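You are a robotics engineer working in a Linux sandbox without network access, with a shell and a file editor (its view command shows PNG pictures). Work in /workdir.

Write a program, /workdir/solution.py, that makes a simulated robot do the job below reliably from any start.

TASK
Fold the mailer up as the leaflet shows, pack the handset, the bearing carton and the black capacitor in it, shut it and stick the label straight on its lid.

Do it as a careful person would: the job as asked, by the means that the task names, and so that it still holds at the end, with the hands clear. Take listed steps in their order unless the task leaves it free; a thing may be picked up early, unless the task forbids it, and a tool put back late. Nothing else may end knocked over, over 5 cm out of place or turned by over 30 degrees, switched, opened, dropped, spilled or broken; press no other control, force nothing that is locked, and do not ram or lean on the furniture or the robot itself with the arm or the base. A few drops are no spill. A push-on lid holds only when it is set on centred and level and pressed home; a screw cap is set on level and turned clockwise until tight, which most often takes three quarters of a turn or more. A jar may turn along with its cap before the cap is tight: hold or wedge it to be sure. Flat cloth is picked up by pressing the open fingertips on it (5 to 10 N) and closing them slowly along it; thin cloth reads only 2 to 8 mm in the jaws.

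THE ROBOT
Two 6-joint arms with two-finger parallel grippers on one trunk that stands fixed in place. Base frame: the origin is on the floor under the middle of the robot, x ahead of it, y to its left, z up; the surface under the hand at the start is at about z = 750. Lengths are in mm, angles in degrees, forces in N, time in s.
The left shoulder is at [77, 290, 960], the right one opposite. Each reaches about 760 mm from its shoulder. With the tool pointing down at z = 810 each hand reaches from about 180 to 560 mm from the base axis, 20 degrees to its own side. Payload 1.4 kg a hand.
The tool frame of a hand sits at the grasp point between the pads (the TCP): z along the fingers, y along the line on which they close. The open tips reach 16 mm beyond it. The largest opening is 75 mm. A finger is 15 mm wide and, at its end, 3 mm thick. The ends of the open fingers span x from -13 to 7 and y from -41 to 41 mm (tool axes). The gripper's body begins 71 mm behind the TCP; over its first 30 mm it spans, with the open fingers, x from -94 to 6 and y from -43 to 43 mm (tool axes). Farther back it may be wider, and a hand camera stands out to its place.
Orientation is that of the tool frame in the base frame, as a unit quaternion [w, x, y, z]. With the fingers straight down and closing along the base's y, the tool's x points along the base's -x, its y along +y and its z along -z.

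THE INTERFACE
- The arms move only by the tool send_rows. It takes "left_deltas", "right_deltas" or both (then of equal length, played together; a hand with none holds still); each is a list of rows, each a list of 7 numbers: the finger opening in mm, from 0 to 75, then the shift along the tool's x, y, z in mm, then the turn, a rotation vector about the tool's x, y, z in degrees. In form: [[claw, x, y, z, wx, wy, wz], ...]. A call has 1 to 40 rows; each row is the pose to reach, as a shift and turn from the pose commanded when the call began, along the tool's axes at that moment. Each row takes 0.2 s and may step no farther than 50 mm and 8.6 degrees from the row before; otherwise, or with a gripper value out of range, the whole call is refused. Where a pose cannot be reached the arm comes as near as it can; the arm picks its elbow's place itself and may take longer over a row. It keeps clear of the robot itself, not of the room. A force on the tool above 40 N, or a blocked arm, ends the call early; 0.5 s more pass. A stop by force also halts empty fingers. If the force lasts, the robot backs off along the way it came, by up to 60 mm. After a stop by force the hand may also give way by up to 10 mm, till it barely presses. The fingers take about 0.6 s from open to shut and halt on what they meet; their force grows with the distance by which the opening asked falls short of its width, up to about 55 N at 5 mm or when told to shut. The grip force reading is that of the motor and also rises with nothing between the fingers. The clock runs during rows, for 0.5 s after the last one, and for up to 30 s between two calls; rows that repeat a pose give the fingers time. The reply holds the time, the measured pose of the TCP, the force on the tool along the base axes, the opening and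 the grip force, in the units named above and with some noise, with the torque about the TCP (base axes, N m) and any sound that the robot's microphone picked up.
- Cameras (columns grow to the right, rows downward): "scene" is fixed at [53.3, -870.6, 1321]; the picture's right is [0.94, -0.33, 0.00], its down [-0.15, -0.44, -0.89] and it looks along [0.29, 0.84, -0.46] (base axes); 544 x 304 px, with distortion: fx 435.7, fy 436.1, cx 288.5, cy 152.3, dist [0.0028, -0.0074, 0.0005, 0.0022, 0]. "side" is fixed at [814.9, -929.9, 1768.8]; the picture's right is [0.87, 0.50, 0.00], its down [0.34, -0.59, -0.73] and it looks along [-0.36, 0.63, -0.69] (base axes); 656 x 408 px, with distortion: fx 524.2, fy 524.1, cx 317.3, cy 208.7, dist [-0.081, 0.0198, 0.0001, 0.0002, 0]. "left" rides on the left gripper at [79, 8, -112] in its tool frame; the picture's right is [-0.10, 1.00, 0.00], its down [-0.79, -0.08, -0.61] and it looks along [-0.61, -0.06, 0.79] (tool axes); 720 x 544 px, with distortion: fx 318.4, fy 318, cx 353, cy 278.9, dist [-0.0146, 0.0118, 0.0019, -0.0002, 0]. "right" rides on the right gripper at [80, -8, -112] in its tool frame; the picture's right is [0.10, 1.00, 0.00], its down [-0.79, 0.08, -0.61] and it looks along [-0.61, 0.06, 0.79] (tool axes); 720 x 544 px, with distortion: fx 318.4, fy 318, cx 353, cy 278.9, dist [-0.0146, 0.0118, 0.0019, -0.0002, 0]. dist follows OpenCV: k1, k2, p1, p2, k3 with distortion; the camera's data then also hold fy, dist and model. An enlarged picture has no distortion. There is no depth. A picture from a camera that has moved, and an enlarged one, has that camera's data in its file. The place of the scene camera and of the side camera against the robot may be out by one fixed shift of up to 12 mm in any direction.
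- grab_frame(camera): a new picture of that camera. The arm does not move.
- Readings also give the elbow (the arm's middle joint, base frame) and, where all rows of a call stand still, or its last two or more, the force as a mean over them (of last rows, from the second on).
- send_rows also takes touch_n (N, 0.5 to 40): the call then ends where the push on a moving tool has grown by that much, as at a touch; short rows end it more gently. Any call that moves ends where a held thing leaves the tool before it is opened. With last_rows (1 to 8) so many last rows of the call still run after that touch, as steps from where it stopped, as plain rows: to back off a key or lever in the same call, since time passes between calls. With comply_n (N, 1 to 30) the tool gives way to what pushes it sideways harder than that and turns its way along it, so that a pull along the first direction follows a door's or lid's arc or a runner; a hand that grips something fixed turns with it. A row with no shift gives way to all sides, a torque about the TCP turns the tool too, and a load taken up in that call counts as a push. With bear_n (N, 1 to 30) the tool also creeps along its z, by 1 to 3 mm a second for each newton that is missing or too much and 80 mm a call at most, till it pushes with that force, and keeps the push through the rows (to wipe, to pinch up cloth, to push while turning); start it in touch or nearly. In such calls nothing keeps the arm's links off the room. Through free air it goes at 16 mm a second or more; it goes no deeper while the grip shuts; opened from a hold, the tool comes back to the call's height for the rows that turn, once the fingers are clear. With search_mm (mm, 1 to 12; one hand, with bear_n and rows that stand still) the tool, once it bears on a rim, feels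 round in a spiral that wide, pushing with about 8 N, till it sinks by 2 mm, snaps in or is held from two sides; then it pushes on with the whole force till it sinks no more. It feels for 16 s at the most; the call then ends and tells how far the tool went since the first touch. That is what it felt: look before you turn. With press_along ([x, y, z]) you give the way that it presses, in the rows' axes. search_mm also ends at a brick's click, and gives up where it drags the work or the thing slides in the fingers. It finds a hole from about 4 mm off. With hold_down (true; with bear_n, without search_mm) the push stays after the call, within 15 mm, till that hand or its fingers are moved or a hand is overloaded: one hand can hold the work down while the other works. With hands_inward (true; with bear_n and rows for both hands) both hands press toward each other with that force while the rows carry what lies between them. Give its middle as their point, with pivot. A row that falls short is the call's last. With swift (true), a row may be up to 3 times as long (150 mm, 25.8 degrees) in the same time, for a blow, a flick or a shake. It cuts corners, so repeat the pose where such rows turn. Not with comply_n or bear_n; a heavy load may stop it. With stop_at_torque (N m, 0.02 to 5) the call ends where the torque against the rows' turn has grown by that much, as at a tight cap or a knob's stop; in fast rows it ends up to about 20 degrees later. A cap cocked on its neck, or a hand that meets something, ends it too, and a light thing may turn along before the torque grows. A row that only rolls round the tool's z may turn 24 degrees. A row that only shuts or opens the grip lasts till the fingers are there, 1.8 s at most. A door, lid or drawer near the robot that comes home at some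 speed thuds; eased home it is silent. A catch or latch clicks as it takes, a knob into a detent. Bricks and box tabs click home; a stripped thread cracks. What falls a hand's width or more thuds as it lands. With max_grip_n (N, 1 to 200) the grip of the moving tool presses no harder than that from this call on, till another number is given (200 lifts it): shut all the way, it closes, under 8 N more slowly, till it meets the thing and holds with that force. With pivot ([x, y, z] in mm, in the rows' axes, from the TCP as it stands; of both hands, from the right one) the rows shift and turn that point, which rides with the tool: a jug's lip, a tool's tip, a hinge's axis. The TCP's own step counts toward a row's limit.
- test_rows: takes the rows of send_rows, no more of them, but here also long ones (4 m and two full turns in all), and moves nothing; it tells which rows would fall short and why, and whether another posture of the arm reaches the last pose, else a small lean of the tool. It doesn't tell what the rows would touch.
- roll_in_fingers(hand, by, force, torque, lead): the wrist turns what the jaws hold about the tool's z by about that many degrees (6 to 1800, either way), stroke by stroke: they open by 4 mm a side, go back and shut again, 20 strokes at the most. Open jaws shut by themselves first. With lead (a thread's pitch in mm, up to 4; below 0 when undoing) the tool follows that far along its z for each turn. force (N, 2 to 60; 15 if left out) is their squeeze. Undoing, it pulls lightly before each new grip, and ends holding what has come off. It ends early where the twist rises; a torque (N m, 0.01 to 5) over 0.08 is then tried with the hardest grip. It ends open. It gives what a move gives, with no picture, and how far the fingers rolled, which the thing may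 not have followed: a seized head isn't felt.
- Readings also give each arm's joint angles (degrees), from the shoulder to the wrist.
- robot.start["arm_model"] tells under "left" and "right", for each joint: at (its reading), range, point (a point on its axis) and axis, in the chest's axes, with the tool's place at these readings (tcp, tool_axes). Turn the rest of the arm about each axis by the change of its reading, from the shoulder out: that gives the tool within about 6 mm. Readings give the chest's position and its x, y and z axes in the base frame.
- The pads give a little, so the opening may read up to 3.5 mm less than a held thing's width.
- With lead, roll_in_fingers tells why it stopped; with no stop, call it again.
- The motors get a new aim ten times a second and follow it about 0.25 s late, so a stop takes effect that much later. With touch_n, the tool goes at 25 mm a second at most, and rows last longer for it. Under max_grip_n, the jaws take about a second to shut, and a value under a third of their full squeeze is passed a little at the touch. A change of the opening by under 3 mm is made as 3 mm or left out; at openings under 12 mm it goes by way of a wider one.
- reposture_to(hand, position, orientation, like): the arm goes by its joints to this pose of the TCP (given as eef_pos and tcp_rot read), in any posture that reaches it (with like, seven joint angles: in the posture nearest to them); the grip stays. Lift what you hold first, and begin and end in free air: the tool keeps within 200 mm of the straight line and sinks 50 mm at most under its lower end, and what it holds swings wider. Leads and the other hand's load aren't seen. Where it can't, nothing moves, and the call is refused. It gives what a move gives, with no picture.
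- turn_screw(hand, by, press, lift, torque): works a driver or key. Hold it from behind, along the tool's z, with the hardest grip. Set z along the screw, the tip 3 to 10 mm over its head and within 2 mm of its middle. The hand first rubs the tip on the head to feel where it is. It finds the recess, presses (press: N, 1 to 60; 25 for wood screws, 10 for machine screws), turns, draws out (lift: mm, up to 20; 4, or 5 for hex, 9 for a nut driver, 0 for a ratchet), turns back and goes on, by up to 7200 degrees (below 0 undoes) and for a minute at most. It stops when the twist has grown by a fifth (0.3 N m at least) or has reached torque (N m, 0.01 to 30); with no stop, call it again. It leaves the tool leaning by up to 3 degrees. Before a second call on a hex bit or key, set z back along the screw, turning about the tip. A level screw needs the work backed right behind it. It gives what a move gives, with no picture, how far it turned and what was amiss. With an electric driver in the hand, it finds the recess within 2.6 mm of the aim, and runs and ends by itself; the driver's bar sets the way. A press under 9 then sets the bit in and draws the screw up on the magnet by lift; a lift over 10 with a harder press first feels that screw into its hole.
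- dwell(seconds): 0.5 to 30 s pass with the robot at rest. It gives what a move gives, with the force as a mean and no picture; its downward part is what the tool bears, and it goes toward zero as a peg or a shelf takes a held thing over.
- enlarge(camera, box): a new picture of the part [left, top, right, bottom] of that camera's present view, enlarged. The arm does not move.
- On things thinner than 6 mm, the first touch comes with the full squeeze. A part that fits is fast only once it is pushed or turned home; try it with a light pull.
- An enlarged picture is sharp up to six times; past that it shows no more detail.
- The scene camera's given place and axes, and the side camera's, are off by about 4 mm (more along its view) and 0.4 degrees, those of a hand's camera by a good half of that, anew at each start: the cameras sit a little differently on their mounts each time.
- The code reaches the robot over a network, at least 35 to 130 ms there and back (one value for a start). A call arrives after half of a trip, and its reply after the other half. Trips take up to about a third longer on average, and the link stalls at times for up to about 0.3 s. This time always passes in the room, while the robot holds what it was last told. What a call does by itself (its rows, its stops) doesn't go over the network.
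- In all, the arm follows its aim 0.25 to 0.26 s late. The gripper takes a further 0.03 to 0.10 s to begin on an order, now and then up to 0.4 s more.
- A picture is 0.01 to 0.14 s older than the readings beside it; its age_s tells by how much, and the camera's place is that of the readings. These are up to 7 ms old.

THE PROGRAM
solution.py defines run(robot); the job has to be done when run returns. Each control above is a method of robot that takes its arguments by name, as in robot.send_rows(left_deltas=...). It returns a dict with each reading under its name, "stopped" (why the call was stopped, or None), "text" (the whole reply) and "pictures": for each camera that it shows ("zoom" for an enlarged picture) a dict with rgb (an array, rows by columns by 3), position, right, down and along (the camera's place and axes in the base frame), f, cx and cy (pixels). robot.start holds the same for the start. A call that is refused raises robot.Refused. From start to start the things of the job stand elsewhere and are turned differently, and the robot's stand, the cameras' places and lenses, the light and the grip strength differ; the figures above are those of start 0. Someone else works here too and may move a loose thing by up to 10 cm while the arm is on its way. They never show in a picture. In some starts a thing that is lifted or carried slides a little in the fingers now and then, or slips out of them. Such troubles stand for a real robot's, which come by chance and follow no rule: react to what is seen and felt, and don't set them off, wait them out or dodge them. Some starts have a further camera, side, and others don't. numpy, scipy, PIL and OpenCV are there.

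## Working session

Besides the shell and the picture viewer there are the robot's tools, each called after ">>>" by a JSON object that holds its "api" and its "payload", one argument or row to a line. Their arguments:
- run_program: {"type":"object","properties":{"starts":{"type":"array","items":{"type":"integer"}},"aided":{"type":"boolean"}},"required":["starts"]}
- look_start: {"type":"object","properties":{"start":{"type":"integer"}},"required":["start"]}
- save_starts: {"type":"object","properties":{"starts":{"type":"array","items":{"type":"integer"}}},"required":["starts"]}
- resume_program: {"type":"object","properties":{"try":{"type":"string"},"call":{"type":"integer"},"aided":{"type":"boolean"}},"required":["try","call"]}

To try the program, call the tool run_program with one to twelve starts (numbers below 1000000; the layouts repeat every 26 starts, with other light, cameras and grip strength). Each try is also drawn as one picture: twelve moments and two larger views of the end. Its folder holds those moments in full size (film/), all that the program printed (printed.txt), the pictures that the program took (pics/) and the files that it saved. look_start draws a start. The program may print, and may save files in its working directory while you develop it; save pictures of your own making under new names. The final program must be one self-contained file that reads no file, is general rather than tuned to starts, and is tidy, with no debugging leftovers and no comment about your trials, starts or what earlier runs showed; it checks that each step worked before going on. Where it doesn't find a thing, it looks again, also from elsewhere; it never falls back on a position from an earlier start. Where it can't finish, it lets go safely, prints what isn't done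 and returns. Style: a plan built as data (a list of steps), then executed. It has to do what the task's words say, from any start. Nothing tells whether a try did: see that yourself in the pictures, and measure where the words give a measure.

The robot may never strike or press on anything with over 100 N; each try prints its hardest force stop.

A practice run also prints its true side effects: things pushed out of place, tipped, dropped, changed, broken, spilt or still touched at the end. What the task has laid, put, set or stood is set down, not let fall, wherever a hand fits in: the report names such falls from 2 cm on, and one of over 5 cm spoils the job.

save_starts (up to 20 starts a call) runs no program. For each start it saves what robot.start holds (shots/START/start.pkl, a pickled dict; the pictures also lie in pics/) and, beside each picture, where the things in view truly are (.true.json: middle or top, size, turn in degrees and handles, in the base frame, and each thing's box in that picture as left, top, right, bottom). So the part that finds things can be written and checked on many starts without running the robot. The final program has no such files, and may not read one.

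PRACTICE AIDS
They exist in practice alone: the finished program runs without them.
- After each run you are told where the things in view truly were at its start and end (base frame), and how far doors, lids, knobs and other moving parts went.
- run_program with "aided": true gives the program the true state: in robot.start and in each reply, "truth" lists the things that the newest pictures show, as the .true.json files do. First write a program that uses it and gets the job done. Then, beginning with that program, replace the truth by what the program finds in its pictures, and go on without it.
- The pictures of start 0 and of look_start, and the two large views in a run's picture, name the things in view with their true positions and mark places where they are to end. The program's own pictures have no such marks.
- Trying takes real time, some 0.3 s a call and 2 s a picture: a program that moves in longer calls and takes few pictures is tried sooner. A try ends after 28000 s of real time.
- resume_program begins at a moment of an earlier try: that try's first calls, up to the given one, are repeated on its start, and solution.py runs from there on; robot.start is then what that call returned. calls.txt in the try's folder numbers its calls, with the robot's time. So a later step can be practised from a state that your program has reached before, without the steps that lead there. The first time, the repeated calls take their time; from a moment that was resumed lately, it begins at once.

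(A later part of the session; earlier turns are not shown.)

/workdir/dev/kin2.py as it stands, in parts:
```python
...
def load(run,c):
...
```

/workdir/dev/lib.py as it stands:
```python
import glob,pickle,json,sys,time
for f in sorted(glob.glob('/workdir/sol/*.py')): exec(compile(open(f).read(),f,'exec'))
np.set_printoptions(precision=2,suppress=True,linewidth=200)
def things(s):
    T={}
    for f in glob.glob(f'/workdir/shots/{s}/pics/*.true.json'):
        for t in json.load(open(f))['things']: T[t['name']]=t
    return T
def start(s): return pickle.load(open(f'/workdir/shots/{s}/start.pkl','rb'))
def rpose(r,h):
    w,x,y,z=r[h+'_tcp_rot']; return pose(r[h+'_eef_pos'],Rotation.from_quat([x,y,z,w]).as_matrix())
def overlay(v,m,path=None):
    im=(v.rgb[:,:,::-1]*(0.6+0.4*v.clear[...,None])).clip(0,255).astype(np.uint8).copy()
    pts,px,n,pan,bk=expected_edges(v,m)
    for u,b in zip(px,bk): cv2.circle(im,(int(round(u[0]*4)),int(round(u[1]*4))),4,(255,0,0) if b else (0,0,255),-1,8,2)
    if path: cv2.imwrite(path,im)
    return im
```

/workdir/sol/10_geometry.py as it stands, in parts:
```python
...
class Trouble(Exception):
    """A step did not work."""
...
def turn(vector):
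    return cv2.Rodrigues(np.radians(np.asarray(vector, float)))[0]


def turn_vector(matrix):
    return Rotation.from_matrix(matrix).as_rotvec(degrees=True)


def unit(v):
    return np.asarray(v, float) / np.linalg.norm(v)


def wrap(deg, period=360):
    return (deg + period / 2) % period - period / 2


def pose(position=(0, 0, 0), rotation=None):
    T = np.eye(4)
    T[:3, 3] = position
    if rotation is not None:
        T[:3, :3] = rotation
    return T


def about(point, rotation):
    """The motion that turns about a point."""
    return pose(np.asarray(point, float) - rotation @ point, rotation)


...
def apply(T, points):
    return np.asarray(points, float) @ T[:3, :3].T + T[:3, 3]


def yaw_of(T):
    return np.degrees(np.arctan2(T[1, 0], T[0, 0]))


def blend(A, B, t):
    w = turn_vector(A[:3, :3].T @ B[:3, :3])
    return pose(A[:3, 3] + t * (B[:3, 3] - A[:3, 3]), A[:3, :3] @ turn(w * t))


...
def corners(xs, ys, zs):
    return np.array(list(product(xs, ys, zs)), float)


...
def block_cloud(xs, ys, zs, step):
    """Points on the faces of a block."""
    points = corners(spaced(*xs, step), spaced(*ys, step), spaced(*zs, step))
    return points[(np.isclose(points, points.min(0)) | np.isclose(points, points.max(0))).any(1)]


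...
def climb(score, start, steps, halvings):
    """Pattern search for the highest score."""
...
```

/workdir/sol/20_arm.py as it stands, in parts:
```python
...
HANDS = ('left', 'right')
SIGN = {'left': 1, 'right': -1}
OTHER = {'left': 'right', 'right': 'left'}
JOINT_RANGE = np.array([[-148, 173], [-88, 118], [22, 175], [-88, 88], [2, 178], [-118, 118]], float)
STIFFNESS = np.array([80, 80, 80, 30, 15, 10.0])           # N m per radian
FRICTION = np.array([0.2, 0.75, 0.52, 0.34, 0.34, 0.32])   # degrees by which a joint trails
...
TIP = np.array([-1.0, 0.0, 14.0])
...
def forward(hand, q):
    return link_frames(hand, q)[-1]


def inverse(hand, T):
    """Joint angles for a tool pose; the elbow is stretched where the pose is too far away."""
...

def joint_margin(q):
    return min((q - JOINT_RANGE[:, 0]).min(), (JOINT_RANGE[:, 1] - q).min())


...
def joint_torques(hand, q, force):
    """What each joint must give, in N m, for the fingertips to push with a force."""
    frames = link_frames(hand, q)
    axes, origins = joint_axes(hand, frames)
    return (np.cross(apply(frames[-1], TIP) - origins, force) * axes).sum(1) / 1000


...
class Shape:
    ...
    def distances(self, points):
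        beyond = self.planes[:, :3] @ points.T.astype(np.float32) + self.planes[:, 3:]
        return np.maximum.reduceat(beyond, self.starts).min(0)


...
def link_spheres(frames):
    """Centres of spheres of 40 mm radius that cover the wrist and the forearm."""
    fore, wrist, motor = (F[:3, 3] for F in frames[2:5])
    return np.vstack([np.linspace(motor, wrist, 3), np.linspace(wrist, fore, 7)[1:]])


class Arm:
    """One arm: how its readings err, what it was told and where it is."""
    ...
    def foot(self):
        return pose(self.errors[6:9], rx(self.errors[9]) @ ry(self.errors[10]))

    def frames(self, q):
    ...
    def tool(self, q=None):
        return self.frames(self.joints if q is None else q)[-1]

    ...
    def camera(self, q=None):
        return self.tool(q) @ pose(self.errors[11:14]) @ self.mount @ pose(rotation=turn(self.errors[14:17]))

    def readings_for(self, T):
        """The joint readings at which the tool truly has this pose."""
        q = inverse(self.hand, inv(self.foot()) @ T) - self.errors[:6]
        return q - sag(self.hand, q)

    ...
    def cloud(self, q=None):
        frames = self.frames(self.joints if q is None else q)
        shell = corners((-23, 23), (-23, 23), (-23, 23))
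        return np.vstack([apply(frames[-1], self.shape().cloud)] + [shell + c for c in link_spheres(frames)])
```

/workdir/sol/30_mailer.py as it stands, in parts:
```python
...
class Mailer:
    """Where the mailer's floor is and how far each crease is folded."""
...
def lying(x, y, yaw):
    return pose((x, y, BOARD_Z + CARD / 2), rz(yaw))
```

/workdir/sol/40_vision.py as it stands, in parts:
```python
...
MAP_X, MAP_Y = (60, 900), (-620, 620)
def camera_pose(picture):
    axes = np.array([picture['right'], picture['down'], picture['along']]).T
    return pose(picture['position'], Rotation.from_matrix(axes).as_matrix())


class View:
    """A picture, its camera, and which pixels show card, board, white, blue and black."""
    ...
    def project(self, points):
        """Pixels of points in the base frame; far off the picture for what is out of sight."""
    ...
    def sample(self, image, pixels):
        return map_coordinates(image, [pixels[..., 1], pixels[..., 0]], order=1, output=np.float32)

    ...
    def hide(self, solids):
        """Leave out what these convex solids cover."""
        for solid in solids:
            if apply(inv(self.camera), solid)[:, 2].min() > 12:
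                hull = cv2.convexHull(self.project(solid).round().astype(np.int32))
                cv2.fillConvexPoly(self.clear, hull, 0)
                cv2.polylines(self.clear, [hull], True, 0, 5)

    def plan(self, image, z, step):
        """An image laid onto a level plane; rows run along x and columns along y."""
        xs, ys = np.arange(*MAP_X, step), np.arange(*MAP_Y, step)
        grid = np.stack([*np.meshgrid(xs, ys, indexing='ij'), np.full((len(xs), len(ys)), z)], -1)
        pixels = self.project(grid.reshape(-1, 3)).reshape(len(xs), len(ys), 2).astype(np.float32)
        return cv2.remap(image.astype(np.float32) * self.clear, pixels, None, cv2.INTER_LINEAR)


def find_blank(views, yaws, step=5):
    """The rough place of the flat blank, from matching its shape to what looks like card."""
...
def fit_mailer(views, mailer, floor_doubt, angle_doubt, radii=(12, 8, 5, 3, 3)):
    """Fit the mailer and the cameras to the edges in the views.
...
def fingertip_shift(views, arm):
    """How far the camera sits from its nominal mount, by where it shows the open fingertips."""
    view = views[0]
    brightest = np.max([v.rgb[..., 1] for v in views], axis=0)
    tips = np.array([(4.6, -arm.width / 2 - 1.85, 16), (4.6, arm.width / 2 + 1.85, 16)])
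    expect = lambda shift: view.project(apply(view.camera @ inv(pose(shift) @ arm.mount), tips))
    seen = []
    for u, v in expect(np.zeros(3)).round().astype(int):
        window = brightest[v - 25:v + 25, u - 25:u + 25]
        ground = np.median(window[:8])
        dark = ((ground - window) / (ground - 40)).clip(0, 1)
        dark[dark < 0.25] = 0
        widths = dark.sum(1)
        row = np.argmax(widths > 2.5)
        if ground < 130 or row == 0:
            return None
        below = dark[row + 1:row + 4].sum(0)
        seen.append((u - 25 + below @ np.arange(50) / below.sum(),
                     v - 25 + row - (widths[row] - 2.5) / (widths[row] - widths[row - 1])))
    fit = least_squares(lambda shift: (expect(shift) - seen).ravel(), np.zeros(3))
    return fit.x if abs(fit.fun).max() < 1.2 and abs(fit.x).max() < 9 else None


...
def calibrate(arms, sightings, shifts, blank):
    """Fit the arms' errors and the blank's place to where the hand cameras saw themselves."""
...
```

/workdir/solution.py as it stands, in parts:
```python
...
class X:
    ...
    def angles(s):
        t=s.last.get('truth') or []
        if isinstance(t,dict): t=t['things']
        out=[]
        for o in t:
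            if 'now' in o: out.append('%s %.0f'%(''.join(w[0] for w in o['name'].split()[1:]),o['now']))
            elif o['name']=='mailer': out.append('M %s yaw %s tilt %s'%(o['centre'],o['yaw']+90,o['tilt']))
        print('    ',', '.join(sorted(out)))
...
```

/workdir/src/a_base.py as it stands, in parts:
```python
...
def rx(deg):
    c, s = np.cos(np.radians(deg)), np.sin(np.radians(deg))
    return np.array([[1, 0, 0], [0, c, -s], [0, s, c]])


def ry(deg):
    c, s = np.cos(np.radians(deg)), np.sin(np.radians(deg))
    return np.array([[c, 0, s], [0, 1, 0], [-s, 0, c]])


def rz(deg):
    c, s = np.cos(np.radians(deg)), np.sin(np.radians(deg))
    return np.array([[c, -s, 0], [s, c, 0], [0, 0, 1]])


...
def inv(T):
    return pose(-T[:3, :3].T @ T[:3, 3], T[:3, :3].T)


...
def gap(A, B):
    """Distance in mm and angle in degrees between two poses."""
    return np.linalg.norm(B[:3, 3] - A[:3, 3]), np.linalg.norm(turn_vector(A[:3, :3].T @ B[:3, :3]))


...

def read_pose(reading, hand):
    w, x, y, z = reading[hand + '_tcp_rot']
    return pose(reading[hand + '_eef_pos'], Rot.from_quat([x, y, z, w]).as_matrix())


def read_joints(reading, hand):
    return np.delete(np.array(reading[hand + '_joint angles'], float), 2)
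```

```bash
cd /workdir/sol && python3 - <<'E'
s=open('40_vision.py').read()
s=s.replace("tips = np.array([(4.6, -arm.width / 2 - 1.85, 16), (4.6, arm.width / 2 + 1.85, 16)])","tips = np.array([(5, -arm.width / 2 - 1.9, 16), (5, arm.width / 2 + 1.9, 16)])")
open('40_vision.py','w').write(s)
s=open('20_arm.py').read()
s=s.replace("""        return pose(self.errors[6:9], rx(self.errors[9]) @ ry(self.errors[10]))
""","""        tilt = rx(self.errors[9]) @ ry(self.errors[10])
        return pose(self.errors[6:9]) @ about((60, 300 * SIGN[self.hand], 900), tilt)
""")
s=s.replace('''def joint_margin(q):''','''def read_pose(reading, hand):
    w, x, y, z = reading[hand + '_tcp_rot']
    return pose(reading[hand + '_eef_pos'], Rotation.from_quat([x, y, z, w]).as_matrix())


def at(point, rotation, tip=TIP):
    """The tool pose that has the fingertips at a point."""
    return pose(np.asarray(point, float) - rotation @ tip, rotation)


def joint_margin(q):''')
open('20_arm.py','w').write(s)
E
cat >> 40_vision.py <<'E'


ITEMS = {'handset': ((88, 36, 17), 'white'), 'bearing carton': ((44, 44, 17), 'blue'),
         'black capacitor': ((55, 30, 18), 'dark')}
LABEL, LABEL_Z = 100.0, BOARD_Z + 75
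FEEDER = ((-27, 93), (-59, 59), (-75, -0.5))    # as seen from the label's middle
BOARD_DEPTH = 440


def solid_of(size, T):
    """The corners of a block that stands on this pose."""
    return apply(T, corners((-size[0] / 2, size[0] / 2), (-size[1] / 2, size[1] / 2), (0, size[2])))


def match_block(views, colour, size, T):
    """How well the outline of a block parts its colour from the rest, from 0 to 1."""
    scores = []
    for view in views:
        hull = cv2.convexHull(view.project(solid_of(size, T)).astype(np.float32))[:, 0]
        sides = np.roll(hull, -1, 0) - hull
        lengths = np.linalg.norm(sides, axis=1) + 1e-6
        outward = sides[:, ::-1] * (1, -1) / lengths[:, None]
        spots = hull[:, None, None] + np.linspace(0.1, 0.9, 9)[:, None, None] * sides[:, None, None]
        across = np.array([0.7, 1.5, 3, 5])[:, None] * outward[:, None, None]
        image = getattr(view, colour)
        clear = view.sample(view.clear, spots + across) * view.sample(view.clear, spots - across)
        contrast = (view.sample(image, spots - across) - view.sample(image, spots + across)) * clear
        scores.append([(contrast.mean((1, 2)) @ lengths) / lengths.sum(), (clear.mean((1, 2)) @ lengths) / lengths.sum()])
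    contrast, seen = np.sum(scores, axis=0)
    return contrast / max(seen, 0.8)


def find_block(views, colour, size, z, allowed, step=2):
    """The pose of a block of one colour that stands at height z, and how well it matches."""
    level = sum(v.plan(getattr(v, colour), z + 0.7 * size[2], step) for v in views)
    level /= np.maximum(sum(v.plan(v.clear, z + 0.7 * size[2], step) for v in views), 1)
    mask = cv2.morphologyEx((level > 0.5).astype(np.uint8), cv2.MORPH_CLOSE, np.ones((5, 5)))
    best = (None, 0.0)
    for contour in cv2.findContours(mask, cv2.RETR_EXTERNAL, cv2.CHAIN_APPROX_SIMPLE)[0]:
        (column, row), _, _ = cv2.minAreaRect(contour)
        x, y = MAP_X[0] + row * step, MAP_Y[0] + column * step
        if 0.35 < cv2.contourArea(contour) * step ** 2 / (size[0] * size[1]) < 3 and allowed(x, y):
            place = lambda p: pose((p[0], p[1], z), rz(p[2]))
            score = lambda p: match_block(views, colour, size, place(p))
            start = max(((x, y, yaw) for yaw in range(-90, 90, 10)), key=score)
            found, value = climb(score, start, (4, 4, 6), 5)
            if value > best[1]:
                best = (place(found), value)
    return best


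def find_board_edge(views, y):
    """The x of the board's near edge around y."""
    found = []
    for view in views:
        board, clear = view.plan(view.board, BOARD_Z, 1.5), view.plan(view.clear & ~view.card, BOARD_Z, 1.5)
        columns = slice(int((y - 300 - MAP_Y[0]) / 1.5), int((y + 300 - MAP_Y[0]) / 1.5))
        board, clear = board[:, columns], clear[:, columns]
        rise = cv2.filter2D(board, -1, np.r_[-np.ones(6), 0, np.ones(6)][:, None]) / 6
        rise *= cv2.erode(clear, np.ones((13, 1))) > 0.99
        rise *= np.cumsum(board, axis=0) < 8
        found += [row for row, value in zip(rise.argmax(0), rise.max(0)) if value > 0.8]
    return MAP_X[0] + 1.5 * (np.median(found) + 0.5) if len(found) > 40 else None
E
cat > 50_cell.py <<'E'
# ---------------------------------------------------------------------------- moving and looking

SHELF = block_cloud((120, 172), (-430, 430), (812, 858), 16)
SIGHT = unit((-0.35, 0, 0.94))      # the hand camera's clear line of sight, in the tool frame
FLAT_ON_BOARD = (8, 8, 0.3, 0.2, 0.2, 3)


class Cell:
    """The robot, and what it knows of the things before it."""

    def __init__(self, robot):
        self.robot = robot
        self.arms = {hand: Arm(hand) for hand in HANDS}
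        self.mailer = None
        self.items = {}
        self.label = None
        self.edge = None
        self.fixed = {}
        self.note(robot.start)
        for hand, arm in self.arms.items():
            arm.command, arm.goal = read_pose(robot.start, hand), arm.joints
            arm.mount = inv(arm.command) @ camera_pose(robot.start['pictures'][hand])

    def note(self, reply):
        for hand, arm in self.arms.items():
            if hand + '_eef_pos' in reply:
                arm.joints = inverse(hand, read_pose(reply, hand))
                arm.width = reply[hand + '_gripper_width']
                arm.force = np.array(reply[hand + '_ft_force'])
        return reply

    # -- room

    def obstacles(self, hand, mailer=None, without=()):
        """Points on everything that this hand must keep clear of."""
        clouds = [(mailer or self.mailer).cloud(without)]
        if 'other hand' not in without:
            clouds.append(self.arms[OTHER[hand]].cloud())
        for name, T in self.items.items():
            if name not in without:
                length, width, height = ITEMS[name][0]
                clouds.append(apply(T, block_cloud((-length / 2, length / 2), (-width / 2, width / 2), (0, height), 9)))
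        if self.label is not None:
            clouds.append(apply(self.label, block_cloud(*FEEDER, 12)))
            if 'label' not in without:
                clouds.append(apply(self.label, block_cloud((-50, 50), (-50, 50), (0, 0), 10)))
        return np.vstack(clouds)

    def room(self, hand, q, points, opening=None, touching=False):
        """How far a hand is from the points, the board and the robot's stand, up to 30 mm.

        A hand that is to touch something is granted the more, the nearer to its fingertips.
        """
        arm = self.arms[hand]
        frames, shape = arm.frames(q), arm.shape(opening)
        reach = (arm.opening if opening is None else opening) / 2

        def grant(local):
            away = np.linalg.norm(np.c_[local[:, 0] - TIP[0], abs(local[:, 1]) - reach, local[:, 2] - TIP[2]], axis=1)
            return (14 - 0.3 * away).clip(0, None) if touching else 0

        def distance(tool, cloud):
            local = apply(inv(tool), cloud)
            local = local[(abs(local - (0, 0, -90)) < (130, 95, 135)).all(1)]
            return (shape.distances(local) + grant(local)).min(initial=30)

        vertices = apply(frames[-1], shape.vertices)
        spheres = link_spheres(frames)
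        high = points[points[:, 2] > spheres[:, 2].min() - 70]
        rooms = [distance(frames[-1], points),
                 (vertices[:, 2] - BOARD_Z + grant(shape.vertices)).min(),
                 np.linalg.norm(high[:, None] - spheres, axis=2).min(initial=70) - 40]
        if vertices[:, 0].min() < 215:
            rooms += [distance(frames[-1], SHELF), distance(forward(hand, q), SHELF)]
        if self.edge is not None:
            rooms.append((self.edge + BOARD_DEPTH + 0.4 * (vertices[:, 2] - BOARD_Z) - vertices[:, 0]).min())
        return min(rooms)

    def orient(self, hand, rotations, stations, opening=0, swivel=0, tip=TIP, penalties=0):
        """The tool poses that bring the fingertips through stations of (point, obstacles) with most room.

        From one station to the next the tool may turn by up to swivel degrees.
        """
        arm = self.arms[hand]
        rotations = np.array(rotations)
        apart = np.degrees(np.arccos(((np.einsum('aij,bij->ab', rotations, rotations) - 1) / 2).clip(-1, 1)))
        change = np.where(apart <= swivel + 0.1, apart * 0.15, np.inf)
        total, choices = np.zeros(len(rotations)), []
        for point, points in stations:
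            choices.append((total[:, None] + change).argmin(0))
            total = (total[:, None] + change).min(0) + penalties
            for k in np.flatnonzero(np.isfinite(total)):
                q = arm.readings_for(at(point, rotations[k], tip))
                margin = joint_margin(q)
                room = self.room(hand, q, points, opening, touching=True) if margin > 2 else -1
                total[k] += max(0, 14 - room) ** 2 / 6 + max(0, 12 - margin) ** 2 / 10 if room > 2 else np.inf
        if not np.isfinite(total.min()):
            raise Trouble(f'the {hand} hand has no room near {np.round(stations[0][0])}')
        picks = [total.argmin()]
        for choice in choices[:0:-1]:
            picks.insert(0, choice[picks[0]])
        return [at(point, rotations[k], tip) for (point, _), k in zip(stations, picks)]

    def route(self, hand, goal, points, wanted=12):
        """A path of joint readings from where the arm was sent last to a goal, round the obstacles."""
        arm = self.arms[hand]
        start = arm.goal
        room = lambda q: self.room(hand, q, points)
        ends = [(apply(arm.tool(q), TIP), min(wanted, room(q) - 1)) for q in (start, goal)]

        def free(a, b):
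            count = int(max(abs(b - a) * (1, 1, 0.8, 0.6, 0.4, 0.25)) / 1.2) + 1
            for k in sorted(range(1, count + 1), key=lambda k: -(k & -k)):
                q = a + (b - a) * k / count
                tip = apply(arm.tool(q), TIP)
                if room(q) < min([wanted] + [least + 0.1 * np.linalg.norm(tip - end) for end, least in ends]):
                    return False
            return True

        if free(start, goal):
            return [goal]
        random = np.random.default_rng(0)
        trees = [[[start]], [[goal]]]
        for attempt in range(500):
            grown, facing = trees[attempt % 2], trees[1 - attempt % 2]
            branch = grown[random.integers(len(grown)) if attempt > 20 else 0]
            T = arm.tool(branch[-1])
            outward = unit(UP - T[:3, 2] + (0, 0.4 * SIGN[hand], 0))
            shift = outward * random.uniform(20, 110) + random.normal(0, 15 + attempt / 8, 3)
            q = arm.readings_for(pose(shift) @ T @ pose(rotation=turn(random.normal(0, 4 + attempt / 20, 3))))
            if joint_margin(q) > 3 and free(branch[-1], q):
                grown.append(branch + [q])
                for far in sorted(facing, key=lambda path: len(path) * 20 + abs(path[-1] - q).sum())[:3]:
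                    if free(q, far[-1]):
                        path = grown[-1] + far[::-1]
                        return (path[::-1] if attempt % 2 else path)[1:]
        raise Trouble(f'the {hand} hand finds no way to {np.round(arm.tool(goal)[:3, 3])}')

    # -- motion

    def rows_for(self, hand, path, speed):
        """The poses to command, one a row, for a path of joint readings."""
        arm = self.arms[hand]
        poses = [arm.command]
        for q in path:
            length, angle = gap(forward(hand, arm.goal), forward(hand, q))
            for between in np.linspace(arm.goal, q, int(max(length / 12, angle / 3)) + 2)[1:]:
                arm.heading = np.where(abs(between - arm.goal) > 0.05, np.sign(between - arm.goal), arm.heading)
                arm.goal = between
                wanted = between + arm.lead + 0.7 * FRICTION * arm.heading
                poses.append(forward(hand, wanted.clip(JOINT_RANGE[:, 0] + 0.5, JOINT_RANGE[:, 1] - 0.5)))
        gaps = np.array([gap(a, b) for a, b in zip(poses, poses[1:])])
        clock = np.r_[0, np.cumsum(np.maximum(gaps[:, 0] / speed, gaps[:, 1] / min(speed / 3, 40)) + 1e-6)]
        count = int(np.ceil(clock[-1] / 0.2 + (speed > 80)))
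        strides = np.ones(count)
        strides[[0, -1]] = 0.5 if speed > 80 else 1
        places = np.interp(np.cumsum(strides) / strides.sum() * clock[-1], clock, np.arange(len(poses)))
        return [blend(poses[k], poses[k + 1], p - k) for p in places for k in [min(int(p), len(poses) - 2)]]

    def drive(self, paths, speed=60, wait=0, **options):
        """Send hands along paths of joint readings, at a speed in mm/s."""
        rows = {hand: self.rows_for(hand, path, speed) for hand, path in paths.items()}
        count = max(map(len, rows.values())) + int(round(wait / 0.2))
        rows = {hand: poses + poses[-1:] * (count - len(poses)) for hand, poses in rows.items()}
        for first in range(0, count, 40):
            deltas = {}
            for hand, poses in rows.items():
                arm = self.arms[hand]
                steps = [inv(arm.command) @ T for T in poses[first:first + 40]]
                deltas[hand + '_deltas'] = [[float(v) for v in (arm.opening, *D[:3, 3], *turn_vector(D[:3, :3]))] for D in steps]
            verdict = self.robot.test_rows(**deltas)['text']
            if 'every row' not in verdict:
                for hand in rows:
                    arm = self.arms[hand]
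                    arm.goal = inverse(hand, arm.command) - arm.lead
                raise Trouble('a move is out of reach: ' + verdict[:300])
            reply = self.note(self.robot.send_rows(**deltas, **options))
            for hand, poses in rows.items():
                self.arms[hand].command = poses[first:first + 40][-1]
            if reply['stopped']:
                for hand, arm in self.arms.items():
                    arm.command, arm.goal, arm.lead = read_pose(reply, hand), arm.joints, np.zeros(6)
                raise Trouble('a move was stopped: ' + str(reply['stopped']))
        return reply

    def glide(self, hand, poses, speed=60, wait=0, **options):
        """Move the tool in straight lines through true poses."""
        arm = self.arms[hand]
        path, last = [], arm.tool(arm.goal)
        for T in poses:
            length, angle = gap(last, T)
            path += [arm.readings_for(blend(last, T, t)) for t in np.linspace(0, 1, int(max(length / 15, angle / 5)) + 2)[1:]]
            last = T
        return self.drive({hand: path}, speed, wait, **options)

    def shift(self, hand, by, speed=60, wait=0):
        arm = self.arms[hand]
        self.glide(hand, [pose(by) @ arm.tool(arm.goal)], speed, wait)

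    def miss(self, hand):
        """From where the fingertips are to where they were sent."""
        arm = self.arms[hand]
        return apply(arm.tool(arm.goal), TIP) - arm.tip()

    def settle(self, hand, within=1.0, tries=2):
        """Command beyond the goal by what the soft joints fall short."""
        arm = self.arms[hand]
        for _ in range(tries):
            if np.linalg.norm(self.miss(hand)) < within:
                break
            arm.lead = arm.lead + arm.goal - arm.joints
            self.drive({hand: [arm.goal]})

    def bear(self, hand, force):
        """From the next move on, let the fingertips push with this force."""
        arm = self.arms[hand]
        arm.lead = np.degrees(joint_torques(hand, arm.goal, force) / STIFFNESS)

    def grip(self, hand, opening, force=200, wait=0.6):
        arm = self.arms[hand]
        arm.opening = opening
        self.drive({hand: [arm.goal]}, wait=wait, max_grip_n=force)
        return arm.width

    def travel(self, hand, T, opening=None, speed=200, without=()):
        """Go through free air to a pose; the fingers take their opening on the way."""
        arm = self.arms[hand]
        final = arm.opening if opening is None else opening
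        arm.opening = max(arm.opening, final)
        try:
            path = self.route(hand, arm.readings_for(T), self.obstacles(hand, without=without))
        finally:
            arm.opening = final
        arm.lead = np.zeros(6)
        self.drive({hand: path}, speed)

    # -- sight

    def view(self, camera, box=None):
        """A new picture, with the arms left out of it."""
        if box is None:
            picture = self.note(self.robot.grab_frame(camera=camera))['pictures'][camera]
        else:
            picture = self.note(self.robot.enlarge(camera=camera, box=box))['pictures']['zoom']
        if camera in HANDS:
            view = View(picture, self.arms[camera].camera())
        else:
            view = View(picture, self.fixed[camera][0] @ camera_pose(picture), (1.5, 0.1))
        for hand, arm in self.arms.items():
            frames = arm.frames(arm.joints)
            view.hide([apply(frames[-1], part) for part in arm.shape(arm.width).parts])
            if hand != camera:
                joints = [F[:3, 3] for F in frames[:5]]
                ball = corners((-36, 36), (-36, 36), (-36, 36))
                view.hide([np.vstack([ball + a, ball + b]) for a, b in zip(joints[1:], joints[2:])])
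        return view

    def vantage(self, hand, target, distance=260, heading=None, lean=20, clearance=20):
        """The nearest pose from which a hand's camera looks at a target, leaning about so."""
        arm = self.arms[hand]
        points = self.obstacles(hand)
        wish = aim(-40 * SIGN[hand] if heading is None else heading, lean, 0)[:, 2]
        options = []
        for h, l, s in product(range(-180, 180, 30), (0, 15, 30, 45, 60), range(-180, 180, 30)):
            R = aim(h, l, s)
            off = np.degrees(np.arccos(min(1, R @ SIGHT @ wish)))
            if off < 35 and (l or not h):
                for far in (distance, distance + 50):
                    q = arm.readings_for(at(target - far * R @ SIGHT, R, arm.mount[:3, 3]))
                    options.append((2 * off + 0.4 * (far - distance) + 0.5 * abs(q - arm.goal).max(), q))
        for _, q in sorted(options, key=lambda option: option[0]):
            if joint_margin(q) > 4 and self.room(hand, q, points) > clearance:
                return arm.tool(q)
        raise Trouble(f'the {hand} hand cannot look at {np.round(target)}')
E
cd /workdir && grep -h -o "TEXT test.*" runs/*/printed.txt | cut -c1-420 | head -5; python3 - <<'E'
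import pickle
l=pickle.load(open('/workdir/runs/018_start4/log.pkl','rb'))
print([a['r'] for a in l if a['kind']=='test'][0]); print([a['r'].keys() for a in l if a['kind']=='pic'][0])
E
cat > dev/t3.py <<'E'
exec(open('dev/lib.py').read())
for run,s in (('007_start0',0),('007_start4',4)):
  T=things(s); c=T['mailer']['centre']; S=[];VV=[]
  arms={h:Arm(h) for h in HANDS}; blank=lying(c[0],c[1],0)
  for h in HANDS:
    for i in range(8):
        p=pickle.load(open('runs/%s/%s%02d.pkl'%(run,h,i),'rb')); a=arms[h]; P=rpose(p['reading'],h); a.mount=inv(P)@camera_pose(p); a.joints=inverse(h,P)
        v=View(p,a.camera(),(25,5)); v.hide([apply(a.tool(),x) for x in a.shape().parts[:9]]); VV.append(v)
        m,_,share=fit_mailer([v],Mailer(blank),np.full(6,1e-3),{},(30,20,12,8,5,3,3))
  t=time.time(); print('edge',find_board_edge(VV,c[1]),T['label']['centre'][0]-178,time.time()-t,[find_board_edge([v],c[1]) for v in VV])
  for n,(size,col) in ITEMS.items():
    t=time.time(); P,val=find_block(VV,col,size,BOARD_Z,lambda x,y:x>T['label']['centre'][0]-178 and x<700 and y>c[1])
    print(n,P[:3,3],yaw_of(P),val,T[n]['centre'],T[n]['yaw'],T[n]['size'],time.time()-t)
  t=time.time(); P,val=find_block(VV,'white',(100,100,0),LABEL_Z,lambda x,y:x<650 and y<c[1]); print(P[:3,3],yaw_of(P),val,T['label']['centre'],time.time()-t)
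E
python3 dev/t3.py
```

```text
TEXT test 38 left hand would fall short: row 10, 11 (row 10: the arm would meet the other arm; short by 10.0 mm and 0.0 degrees; no clear posture reaches the last pose from here; it does with the tool turned by [-1.0, 15.0, -2.0] degrees about the base axes)
TEXT test 7 right hand would fall short: row 13, 14, 15, 16, 17, 18 (row 13: joint 4, 6 at its end (1 is at the shoulder); short by 2.0 mm and 7.0 degrees; no clear posture reaches the last pose from here)
{'stopped': None, 'text': 'every row is in reach', 'every row is in reach': '', 'truth': [{'name': 'mailer', 'centre': [374.0, 13.0, 763.0], 'size': [171.0, 112.0, 2.0], 'yaw': -89.0, 'tilt': 0, 'foot_top_z': [762.0, 764.0]}, {'name': 'handset', 'centre': [420.0, 396.0, 770.0], 'size': [36.0, 88.0, 17.0], 'yaw': -44.0, 'tilt': 0, 'foot_top_z': [762.0, 779.0]}, {'name': 'mailer inside', 'top': [378.0, 13.0, 764.0], 'size': [132.0, 86.0], 'yaw': -89.0}, {'name': 'black capacitor', 'centre': [486.0, 304.0, 771.0], 'size': [55.0, 30.0, 18.0], 'yaw': -36.0, 'tilt': 0, 'foot_top_z': [762.0, 780.0]}, {'name': 'label', 'centre': [477.0, -310.0, 837.0], 'size': [100.0, 100.0, 0.0], 'yaw': -90.0, 'tilt': 0, 'foot_top_z': [836.0, 838.0]}, {'name': 'mailer right outer wall', 'centre': [375.0, -104.0, 763.0], 'moves': 'turns', 'axis': [-1.0, -0.01, 0.0], 'pivot': [374.0, -73.0, 763.0], 'now': 0.0, 'shut_open': [90.0, 0.0]}, {'name': 'mailer right wall top', 'centre': [375.0, -137.0, 763.0], 'moves': 'turns', 'axis': [-1.0, -0.01, 0.0], 'pivot': [375.0, -135.0, 763.0], 'now': 0.0, 'shut_open': [90.0, 0.0]}, {'name': 'mailer right front ear', 'centre': [289.0, -96.0, 763.0], 'handles': [[293.0, -115.0, 763.0]], 'moves': 'turns', 'axis': [-1.0, -0.01, 0.0], 'pivot': [287.0, -71.0, 763.0], 'now': 0.0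, 'shut_open': [90.0, 0.0]}, {'name': 'mailer left inner wall', 'centre': [372.0, 196.0, 763.0], 'handles': [[372.0, 219.0, 763.0]], 'moves': 'turns', 'axis': [1.0, 0.01, 0.0], 'pivot': [372.0, 165.0, 763.0], 'now': 0.0, 'shut_open': [90.0, 0.0]}, {'name': 'mailer left wall top', 'centre': [372.0, 163.0, 763.0], 'moves': 'turns', 'axis': [1.0, 0.01, 0.0], 'pivot': [372.0, 161.0, 763.0], 'now': -0.0, 'shut_open': [90.0, 0.0]}, {'name': 'mailer left back ear', 'centre': [458.0, 122.0, 763.0], 'handles': [[454.0, 141.0, 763.0]], 'moves': 'turns', 'axis': [1.0, 0.01, 0.0], 'pivot': [460.0, 97.0, 763.0], 'now': 0.0, 'shut_open': [90.0, 0.0]}, {'name': 'mailer front wall', 'centre': [287.0, 12.0, 763.0], 'moves': 'turns', 'axis': [-0.01, 1.0, 0.0], 'pivot': [318.0, 12.0, 763.0], 'now': 0.0, 'shut_open': [90.0, 0.0]}, {'name': 'mailer right back ear', 'centre': [460.0, -95.0, 763.0], 'handles': [[456.0, -114.0, 763.0]], 'moves': 'turns', 'axis': [-1.0, -0.01, 0.0], 'pivot': [462.0, -70.0, 763.0], 'now': 0.0, 'shut_open': [90.0, 0.0]}, {'name': 'mailer right inner wall', 'centre': [375.0, -170.0, 763.0], 'handles': [[376.0, -193.0, 763.0]], 'moves': 'turns', 'axis': [-1.0, -0.01, 0.0], 'pivot': [375.0, -140.0, 763.0], 'now': 0.0, 'shut_open': [90.0, 0.0]}, {'name': 'mailer left outer wall', 'centre': [373.0, 130.0, 763.0], 'moves': 'turns', 'axis': [1.0, 0.01, 0.0], 'pivot': [373.0, 99.0, 763.0], 'now': 0.0, 'shut_open': [90.0, 0.0]}, {'name': 'mailer back wall', 'centre': [461.0, 14.0, 763.0], 'moves': 'turns', 'axis': [0.01, -1.0, 0.0], 'pivot': [430.0, 13.0, 763.0], 'now': 0.0, 'shut_open': [90.0, 0.0]}]}
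dict_keys(['stopped', 'text', '6.79 times; it has an f, cx and cy of its own', 'truth'])
edge 200.25 199.0 1.1771385669708252 [np.float64(201.75), np.float64(200.25), np.float64(474.0), np.float64(200.25), np.float64(200.25), np.float64(200.25), None, None, None, np.float64(200.25), np.float64(200.25), np.float64(200.25), np.float64(200.25), np.float64(200.25), np.float64(201.75), None]
handset [259.18 294.3  762.  ] -66.625 0.39376712 [257.0, 289.0, 770.0] 30.0 [36.0, 88.0, 17.0] 1.2070958614349365
bearing carton [339.72 296.22 762.  ] -81.875 0.72584003 [340.0, 298.0, 770.0] -171.0 [44.0, 44.0, 17.0] 0.7369825839996338
black capacitor [410.27 244.02 762.  ] -60.375 0.23644397 [414.0, 258.0, 771.0] 12.0 [55.0, 30.0, 18.0] 0.748157262802124
[ 633.67 -545.94  837.  ] -39.25 0.19343871 [377.0, -410.0, 837.0] 0.9452769756317139
edge 300.75 299.0 1.1349263191223145 [np.float64(300.75), np.float64(300.75), np.float64(348.75), np.float64(299.25), None, None, np.float64(300.75), np.float64(342.75), np.float64(300.75), None, np.float64(300.75), np.float64(299.25), np.float64(299.25), np.float64(299.25), None, None]
handset [421.75 399.75 762.  ] 47.375 0.52095073 [420.0, 396.0, 770.0] -44.0 [36.0, 88.0, 17.0] 0.7011032104492188
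bearing carton [319.88 213.42 762.  ] -74.12500000000001 0.93893486 [320.0, 214.0, 770.0] 106.0 [44.0, 44.0, 17.0] 0.6886811256408691
black capacitor [487.12 303.04 762.  ] -36.125 0.44310153 [486.0, 304.0, 771.0] -36.0 [55.0, 30.0, 18.0] 0.7968647480010986
[ 459.98 -310.81  837.  ] -79.25 0.26715913 [477.0, -310.0, 837.0] 0.782006025314331
```

```bash
cd /workdir/sol && python3 - <<'E'
s=open('50_cell.py').read()
s=s.replace("""        self.fixed = {}
""","""        self.unseen = block_cloud((200, 700), (-600, 500), (LABEL_Z, LABEL_Z), 25)
        self.fixed = {name: picture for name, picture in robot.start['pictures'].items() if name not in HANDS}
        self.corrections = {}
""")
s=s.replace("clouds = [(mailer or self.mailer).cloud(without)]","clouds = [(mailer or self.mailer).cloud(without), self.unseen]")
s=s.replace('''    def view(self, camera, box=None):
        """A new picture, with the arms left out of it."""
        if box is None:
            picture = self.note(self.robot.grab_frame(camera=camera))['pictures'][camera]
        else:
            picture = self.note(self.robot.enlarge(camera=camera, box=box))['pictures']['zoom']
        if camera in HANDS:
            view = View(picture, self.arms[camera].camera())
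        else:
            view = View(picture, self.fixed[camera][0] @ camera_pose(picture), (1.5, 0.1))
''','''    def view(self, camera):
        """A new picture with the arms left out of it; a fixed camera is enlarged on the mailer."""
        if camera in HANDS:
            picture = self.note(self.robot.grab_frame(camera=camera))['pictures'][camera]
            view = View(picture, self.arms[camera].camera())
        else:
            whole = View(self.fixed[camera])
            pixels = whole.project(self.mailer.cloud())
            half = whole.size * min(0.5, ((np.ptp(pixels, axis=0) / 2 + 22) / whole.size).max())
            middle = ((pixels.min(0) + pixels.max(0)) / 2).clip(half, whole.size - half)
            box = [float(v) for v in (*(middle - half), *(middle + half))]
            picture = self.note(self.robot.enlarge(camera=camera, box=box))['pictures']['zoom']
            view = View(picture, self.corrections.get(camera, np.eye(4)) @ camera_pose(picture), (1.0, 0.08))
''')
open('50_cell.py','w').write(s)
E
cat > 60_survey.py <<'E'
# ---------------------------------------------------------------------------- getting to know the place

STATIONS = 7


def park(cell, hand):
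    """Take a hand out of the way, to its own side."""
    s = SIGN[hand]
    cell.travel(hand, at((330, 400 * s, 950), aim(0, 10, 0)))


def find_mailer(cell):
    """Find the flat blank roughly, in the first pictures or else from above the board."""
    views = [View(picture) for picture in cell.robot.start['pictures'].values()]
    cell.mailer = Mailer(lying(450, 0, 0))
    for hand in (*HANDS, None):
        floor = find_blank(views, range(-180, 180, 4))
        if floor is not None:
            cell.mailer = Mailer(floor)
            return
        if hand:
            cell.travel(hand, cell.vantage(hand, np.array([450, 150 * SIGN[hand], BOARD_Z]), 330))
            views = [cell.view(hand)]
    raise Trouble('the blank is not to be seen')


def calibration_poses(cell, hand):
    """Poses that show the blank from as many different postures as can be."""
    arm, points = cell.arms[hand], cell.obstacles(hand)
    random = np.random.default_rng(1)
    options = []
    for _ in range(3000):
        R = aim(random.uniform(-180, 180), random.uniform(0, 50), random.uniform(-180, 180))
        target = cell.mailer.point('floor', *random.uniform((-20, -70), (130, 70)))
        q = arm.readings_for(at(target - random.uniform(270, 340) * R @ SIGHT, R, arm.mount[:3, 3]))
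        if (R @ SIGHT)[2] < -0.72 and joint_margin(q) > 8 and cell.room(hand, q, points) > 25:
            options.append(q)
            if len(options) == 90:
                break
    chosen = [arm.goal]
    while options and len(chosen) <= STATIONS:
        novelty = [min(np.linalg.norm((q - p) * (1, 1, 1, 1, 1, 0.5)) for p in chosen) for q in options]
        chosen.append(options.pop(np.argmax(novelty)))
    return [arm.tool(q) for q in sorted(chosen[1:], key=lambda q: q[5])]


def calibrate_arms(cell):
    """Learn each arm's errors from how its camera sees the flat blank."""
    sightings, shifts = [], {}
    for hand in ('right', 'left'):
        park(cell, hand)
    for hand, arm in cell.arms.items():
        views = []
        for T in calibration_poses(cell, hand):
            cell.travel(hand, T, 75)
            view = cell.view(hand)
            view.doubt = (25, 5)
            views.append(view)
            floor = find_blank([view], cell.mailer.yaw() + np.arange(-12, 13, 3))
            if floor is not None:
                seen, _, share = fit_mailer([view], Mailer(floor), np.full(6, 1e-3), {}, (30, 20, 12, 8, 5, 3, 3))
                if share > 0.6:
                    sightings.append((hand, arm.joints, inv(seen.floor) @ view.camera))
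        if sum(sighting[0] == hand for sighting in sightings) < 4:
            raise Trouble(f'the {hand} camera sees too little of the blank')
        shifts[hand] = fingertip_shift(views, arm)
        park(cell, hand)
    floor, misfit = calibrate(cell.arms, sightings, shifts, cell.mailer.floor)
    if misfit > 1.5:
        raise Trouble('the pictures of the blank do not agree')
    cell.mailer = Mailer(floor)
    for camera in cell.fixed:
        view = cell.view(camera)
        given, view.doubt = view.camera, (14, 0.6)
        if fit_mailer([view], cell.mailer, np.full(6, 1e-3), {}, (45, 30, 20, 12, 8, 5, 3, 3))[2] > 0.6:
            cell.corrections[camera] = view.camera @ inv(given)


def on_board(cell):
    return lambda x, y: cell.edge - 10 < x < cell.edge + BOARD_DEPTH


def survey(cell):
    """Find the board's near edge, the label and the three items."""
    x, y = cell.mailer.point('back', 83, 0)[:2]
    spots = {'left': [(-120, 300), (-20, 380), (-20, 200), (-150, 450), (-150, 100)],
             'right': [(-60, -320), (-130, -250), (-100, -420), (0, -200)]}
    for hand in HANDS:
        views = []
        for dx, dy in spots[hand]:
            cell.travel(hand, cell.vantage(hand, np.array([x + dx, y + dy, BOARD_Z]), 310, heading=0, lean=15))
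            views.append(cell.view(hand))
            cell.edge = cell.edge or find_board_edge(views, y + 150 * SIGN[hand])
            if cell.edge is None or len(views) < 2:
                continue
            if hand == 'left':
                found = {name: find_block(views, colour, size, BOARD_Z, on_board(cell)) for name, (size, colour) in ITEMS.items()}
                cell.items = {name: T for name, (T, match) in found.items() if match > 0.4}
                if len(cell.items) == len(ITEMS):
                    break
            else:
                label, match = find_block(views, 'white', (LABEL, LABEL, 0), LABEL_Z, on_board(cell))
                if match > 0.4:
                    cell.label = pose(label[:3, 3], rz(wrap(yaw_of(label), 90)))
                    break
        park(cell, hand)
    missing = [name for name in ITEMS if name not in cell.items] + ['label'] * (cell.label is None)
    if missing:
        raise Trouble('not found: ' + ', '.join(missing))
    cell.unseen = np.zeros((0, 3))
E
cat > 90_plan.py <<'E'
# ---------------------------------------------------------------------------- the plan

PLAN = [
    ('find the blank', find_mailer),
    ('calibrate the arms', calibrate_arms),
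    ('find the items and the label', survey),
]
E
cd /workdir && cat > dev/harness.py <<'E'


# ======== dev harness
import pickle, time, traceback, glob, os
np.set_printoptions(precision=1, suppress=True, linewidth=220)
class Spy:
    def __init__(s, robot, n=0):
        s._r=robot; s.start=robot.start; s.Refused=robot.Refused; s.n=n; s.truth=robot.start.get('truth'); s.clock=0; s.pic=None; s.log=[]
    def __getattr__(s, name):
        f=getattr(s._r,name)
        def call(**k):
            r=f(**k); s.n+=1
            if r.get('truth') is not None: s.truth=r['truth']
            s.clock=r.get('clock',s.clock)
            if r.get('pictures'): s.pic=list(r['pictures'].values())[0]
            if name=='send_rows':
                t=r['text'].split('clock')[0].strip()
                if t or r['stopped']: print('   TEXT',s.n,r['stopped'],t[:400])
                for key in r:
                    if 'sound' in key or 'heard' in key: print('   SOUND',s.n,key,r[key])
                s.log.append((s.n,{a:b for a,b in r.items() if a not in('pictures',)}))
            return r
        return call
def state_of(cell):
    d=dict(cell.__dict__); d.pop('robot'); d['arms']={h:dict(a.__dict__) for h,a in cell.arms.items()}
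    d['mailer']=None if cell.mailer is None else (cell.mailer.floor,cell.mailer.angles); return d
def restore(cell,d):
    d=dict(d); arms={}
    for h,a in d['arms'].items(): arms[h]=Arm(h); arms[h].__dict__.update(a)
    d['arms']=arms; d['mailer']=d['mailer'] and Mailer(*d['mailer']); cell.__dict__.update(d)
TNAME={'front wall':'front','back wall':'back','lid':'lid','tuck flap':'tuck'}
def true_state(cell):
    fl=None; ang={}
    for t in cell.robot.truth or []:
        n=t['name']
        if n=='mailer': fl=(np.array(t['centre']),t['yaw']+90,t['tilt'])
        elif n.startswith('mailer ') and 'now' in t:
            k=n[7:]; k=TNAME.get(k,k).replace(' outer wall',' outer').replace(' inner wall',' inner').replace(' wall top',' top').replace(' lid wing',' wing'); ang[k]=t['now']
    return fl,ang
def short(n): return ''.join(w[0] for w in n.split()).upper() if ' ' in n else n
def report(cell,tag=''):
    m=cell.mailer; fl,ang=true_state(cell); s='   [%d t%.0f %s]'%(cell.robot.n,cell.robot.clock,tag)
    if m is not None:
        s+=' M %s yaw %.1f'%(m.floor[:3,3],m.yaw())
        if fl is not None:
            W=getattr(cell,'to_world',np.eye(4)); s+=' (true %s %.0f tilt %s)'%(apply(W,fl[0]),wrap(fl[1]+yaw_of(W)),fl[2])
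        s+=' '+' '.join('%s %.0f/%s'%(short(n),m.angles.get(n,-999),'%.0f'%ang[n] if n in ang else '?') for n in list(CREASES)+[k for k in ang if k not in CREASES] if abs(m.angles.get(n,9))>2.5 or abs(ang.get(n,0))>2.5)
    print(s)
def tipinfo(cell,h,tag=''):
    a=cell.arms[h]; print('   [%d %s] %s tip(m) %s miss %s F %s w %.1f'%(cell.robot.n,tag,h[0],apply(inv(cell.mailer.floor),a.tip()),cell.miss(h),a.force,a.width))
_view=Cell.view
def spy_view(cell,camera):
    v=_view(cell,camera)
    if isinstance(cell.robot,Spy):
        st=state_of(cell); st.pop('fixed')
        pickle.dump(dict(pic=cell.robot.pic,camera=v.camera,clear=np.packbits(v.clear),name=camera,state=st,truth=cell.robot.truth),open('v%04d.pkl'%cell.robot.n,'wb'))
    return v
Cell.view=spy_view
def snap(cell,tag='',cams=('scene','side')):
    for c in cams:
        if c in HANDS or c in cell.fixed: cell.view(c)
    report(cell,tag)
def run(robot):
    k0=0
    if RESUME:
        run_,k0=RESUME; ck=pickle.load(open(glob.glob('/workdir/runs/%s_*/ck%02d.pkl'%(run_,k0))[0],'rb'))
        cell=Cell.__new__(Cell); restore(cell,ck['state']); cell.robot=Spy(robot,ck['n'])
    else: cell=Cell(Spy(robot))
    for k,(what,action,*args) in list(enumerate(PLAN))[k0:STOP]:
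        t=time.time(); c=time.process_time(); print('== %d %s (call %d)'%(k,what,cell.robot.n))
        try: action(cell,*args)
        except Exception as e:
            print('FAILED',repr(e)); print(''.join(traceback.format_exc().splitlines(True)[-9:-1:2]))
            try: snap(cell,'fail',('scene','side','left','right'))
            except Exception as e: print(repr(e))
            break
        finally: pickle.dump(cell.robot.log,open('log.pkl','wb'))
        if action is calibrate_arms:
            fl,_=true_state(cell)
            if fl is not None: cell.to_world=cell.mailer.floor@inv(lying(fl[0][0],fl[0][1],fl[1]))
        report(cell,'real %.0f cpu %.0f'%(time.time()-t,time.process_time()-c))
        pickle.dump(dict(state=state_of(cell),n=cell.robot.n),open('ck%02d.pkl'%(k+1),'wb'))
E
cat > mk.py <<'E'
"""mk.py [final] [stop=K] [from=RUN:K] [extra.py ...] -> solution.py"""
import sys,glob,pickle
a=sys.argv[1:]; out='\n\n'.join(open(f).read() for f in sorted(glob.glob('/workdir/sol/*.py')))
if 'final' not in a:
    o=dict(x.split('=') for x in a if '=' in x); R=None
    if 'from' in o:
        r,k=o['from'].split(':'); R=(r,int(k)); f=glob.glob('/workdir/runs/%s_*/ck%02d.pkl'%R)[0]
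        print('resume try',f.split('/')[-2],'call',pickle.load(open(f,'rb'))['n'])
    out+=open('/workdir/dev/harness.py').read()+'\nRESUME=%r\nSTOP=%s\n'%(R,o.get('stop'))
    for x in a:
        if x.endswith('.py'): out+=open(x).read()
compile(out,'s','exec'); open('/workdir/solution.py','w').write(out)
E
cat > exp/s1.py <<'E'
def show(cell):
    W=cell.to_world
    print('edge',cell.edge,'label',cell.label[:3,3],yaw_of(cell.label),'W',W[:3,3],yaw_of(W),'fixed',{c:(T[:3,3],turn_vector(T[:3,:3])) for c,T in cell.corrections.items()})
    for n,T in cell.items.items(): print(n,apply(inv(W),T[:3,3]),yaw_of(T))
    for a in cell.arms.values(): print(a.errors)
PLAN.append(('show',show))
E
python3 mk.py exp/s1.py
```

```text
(no output)
```

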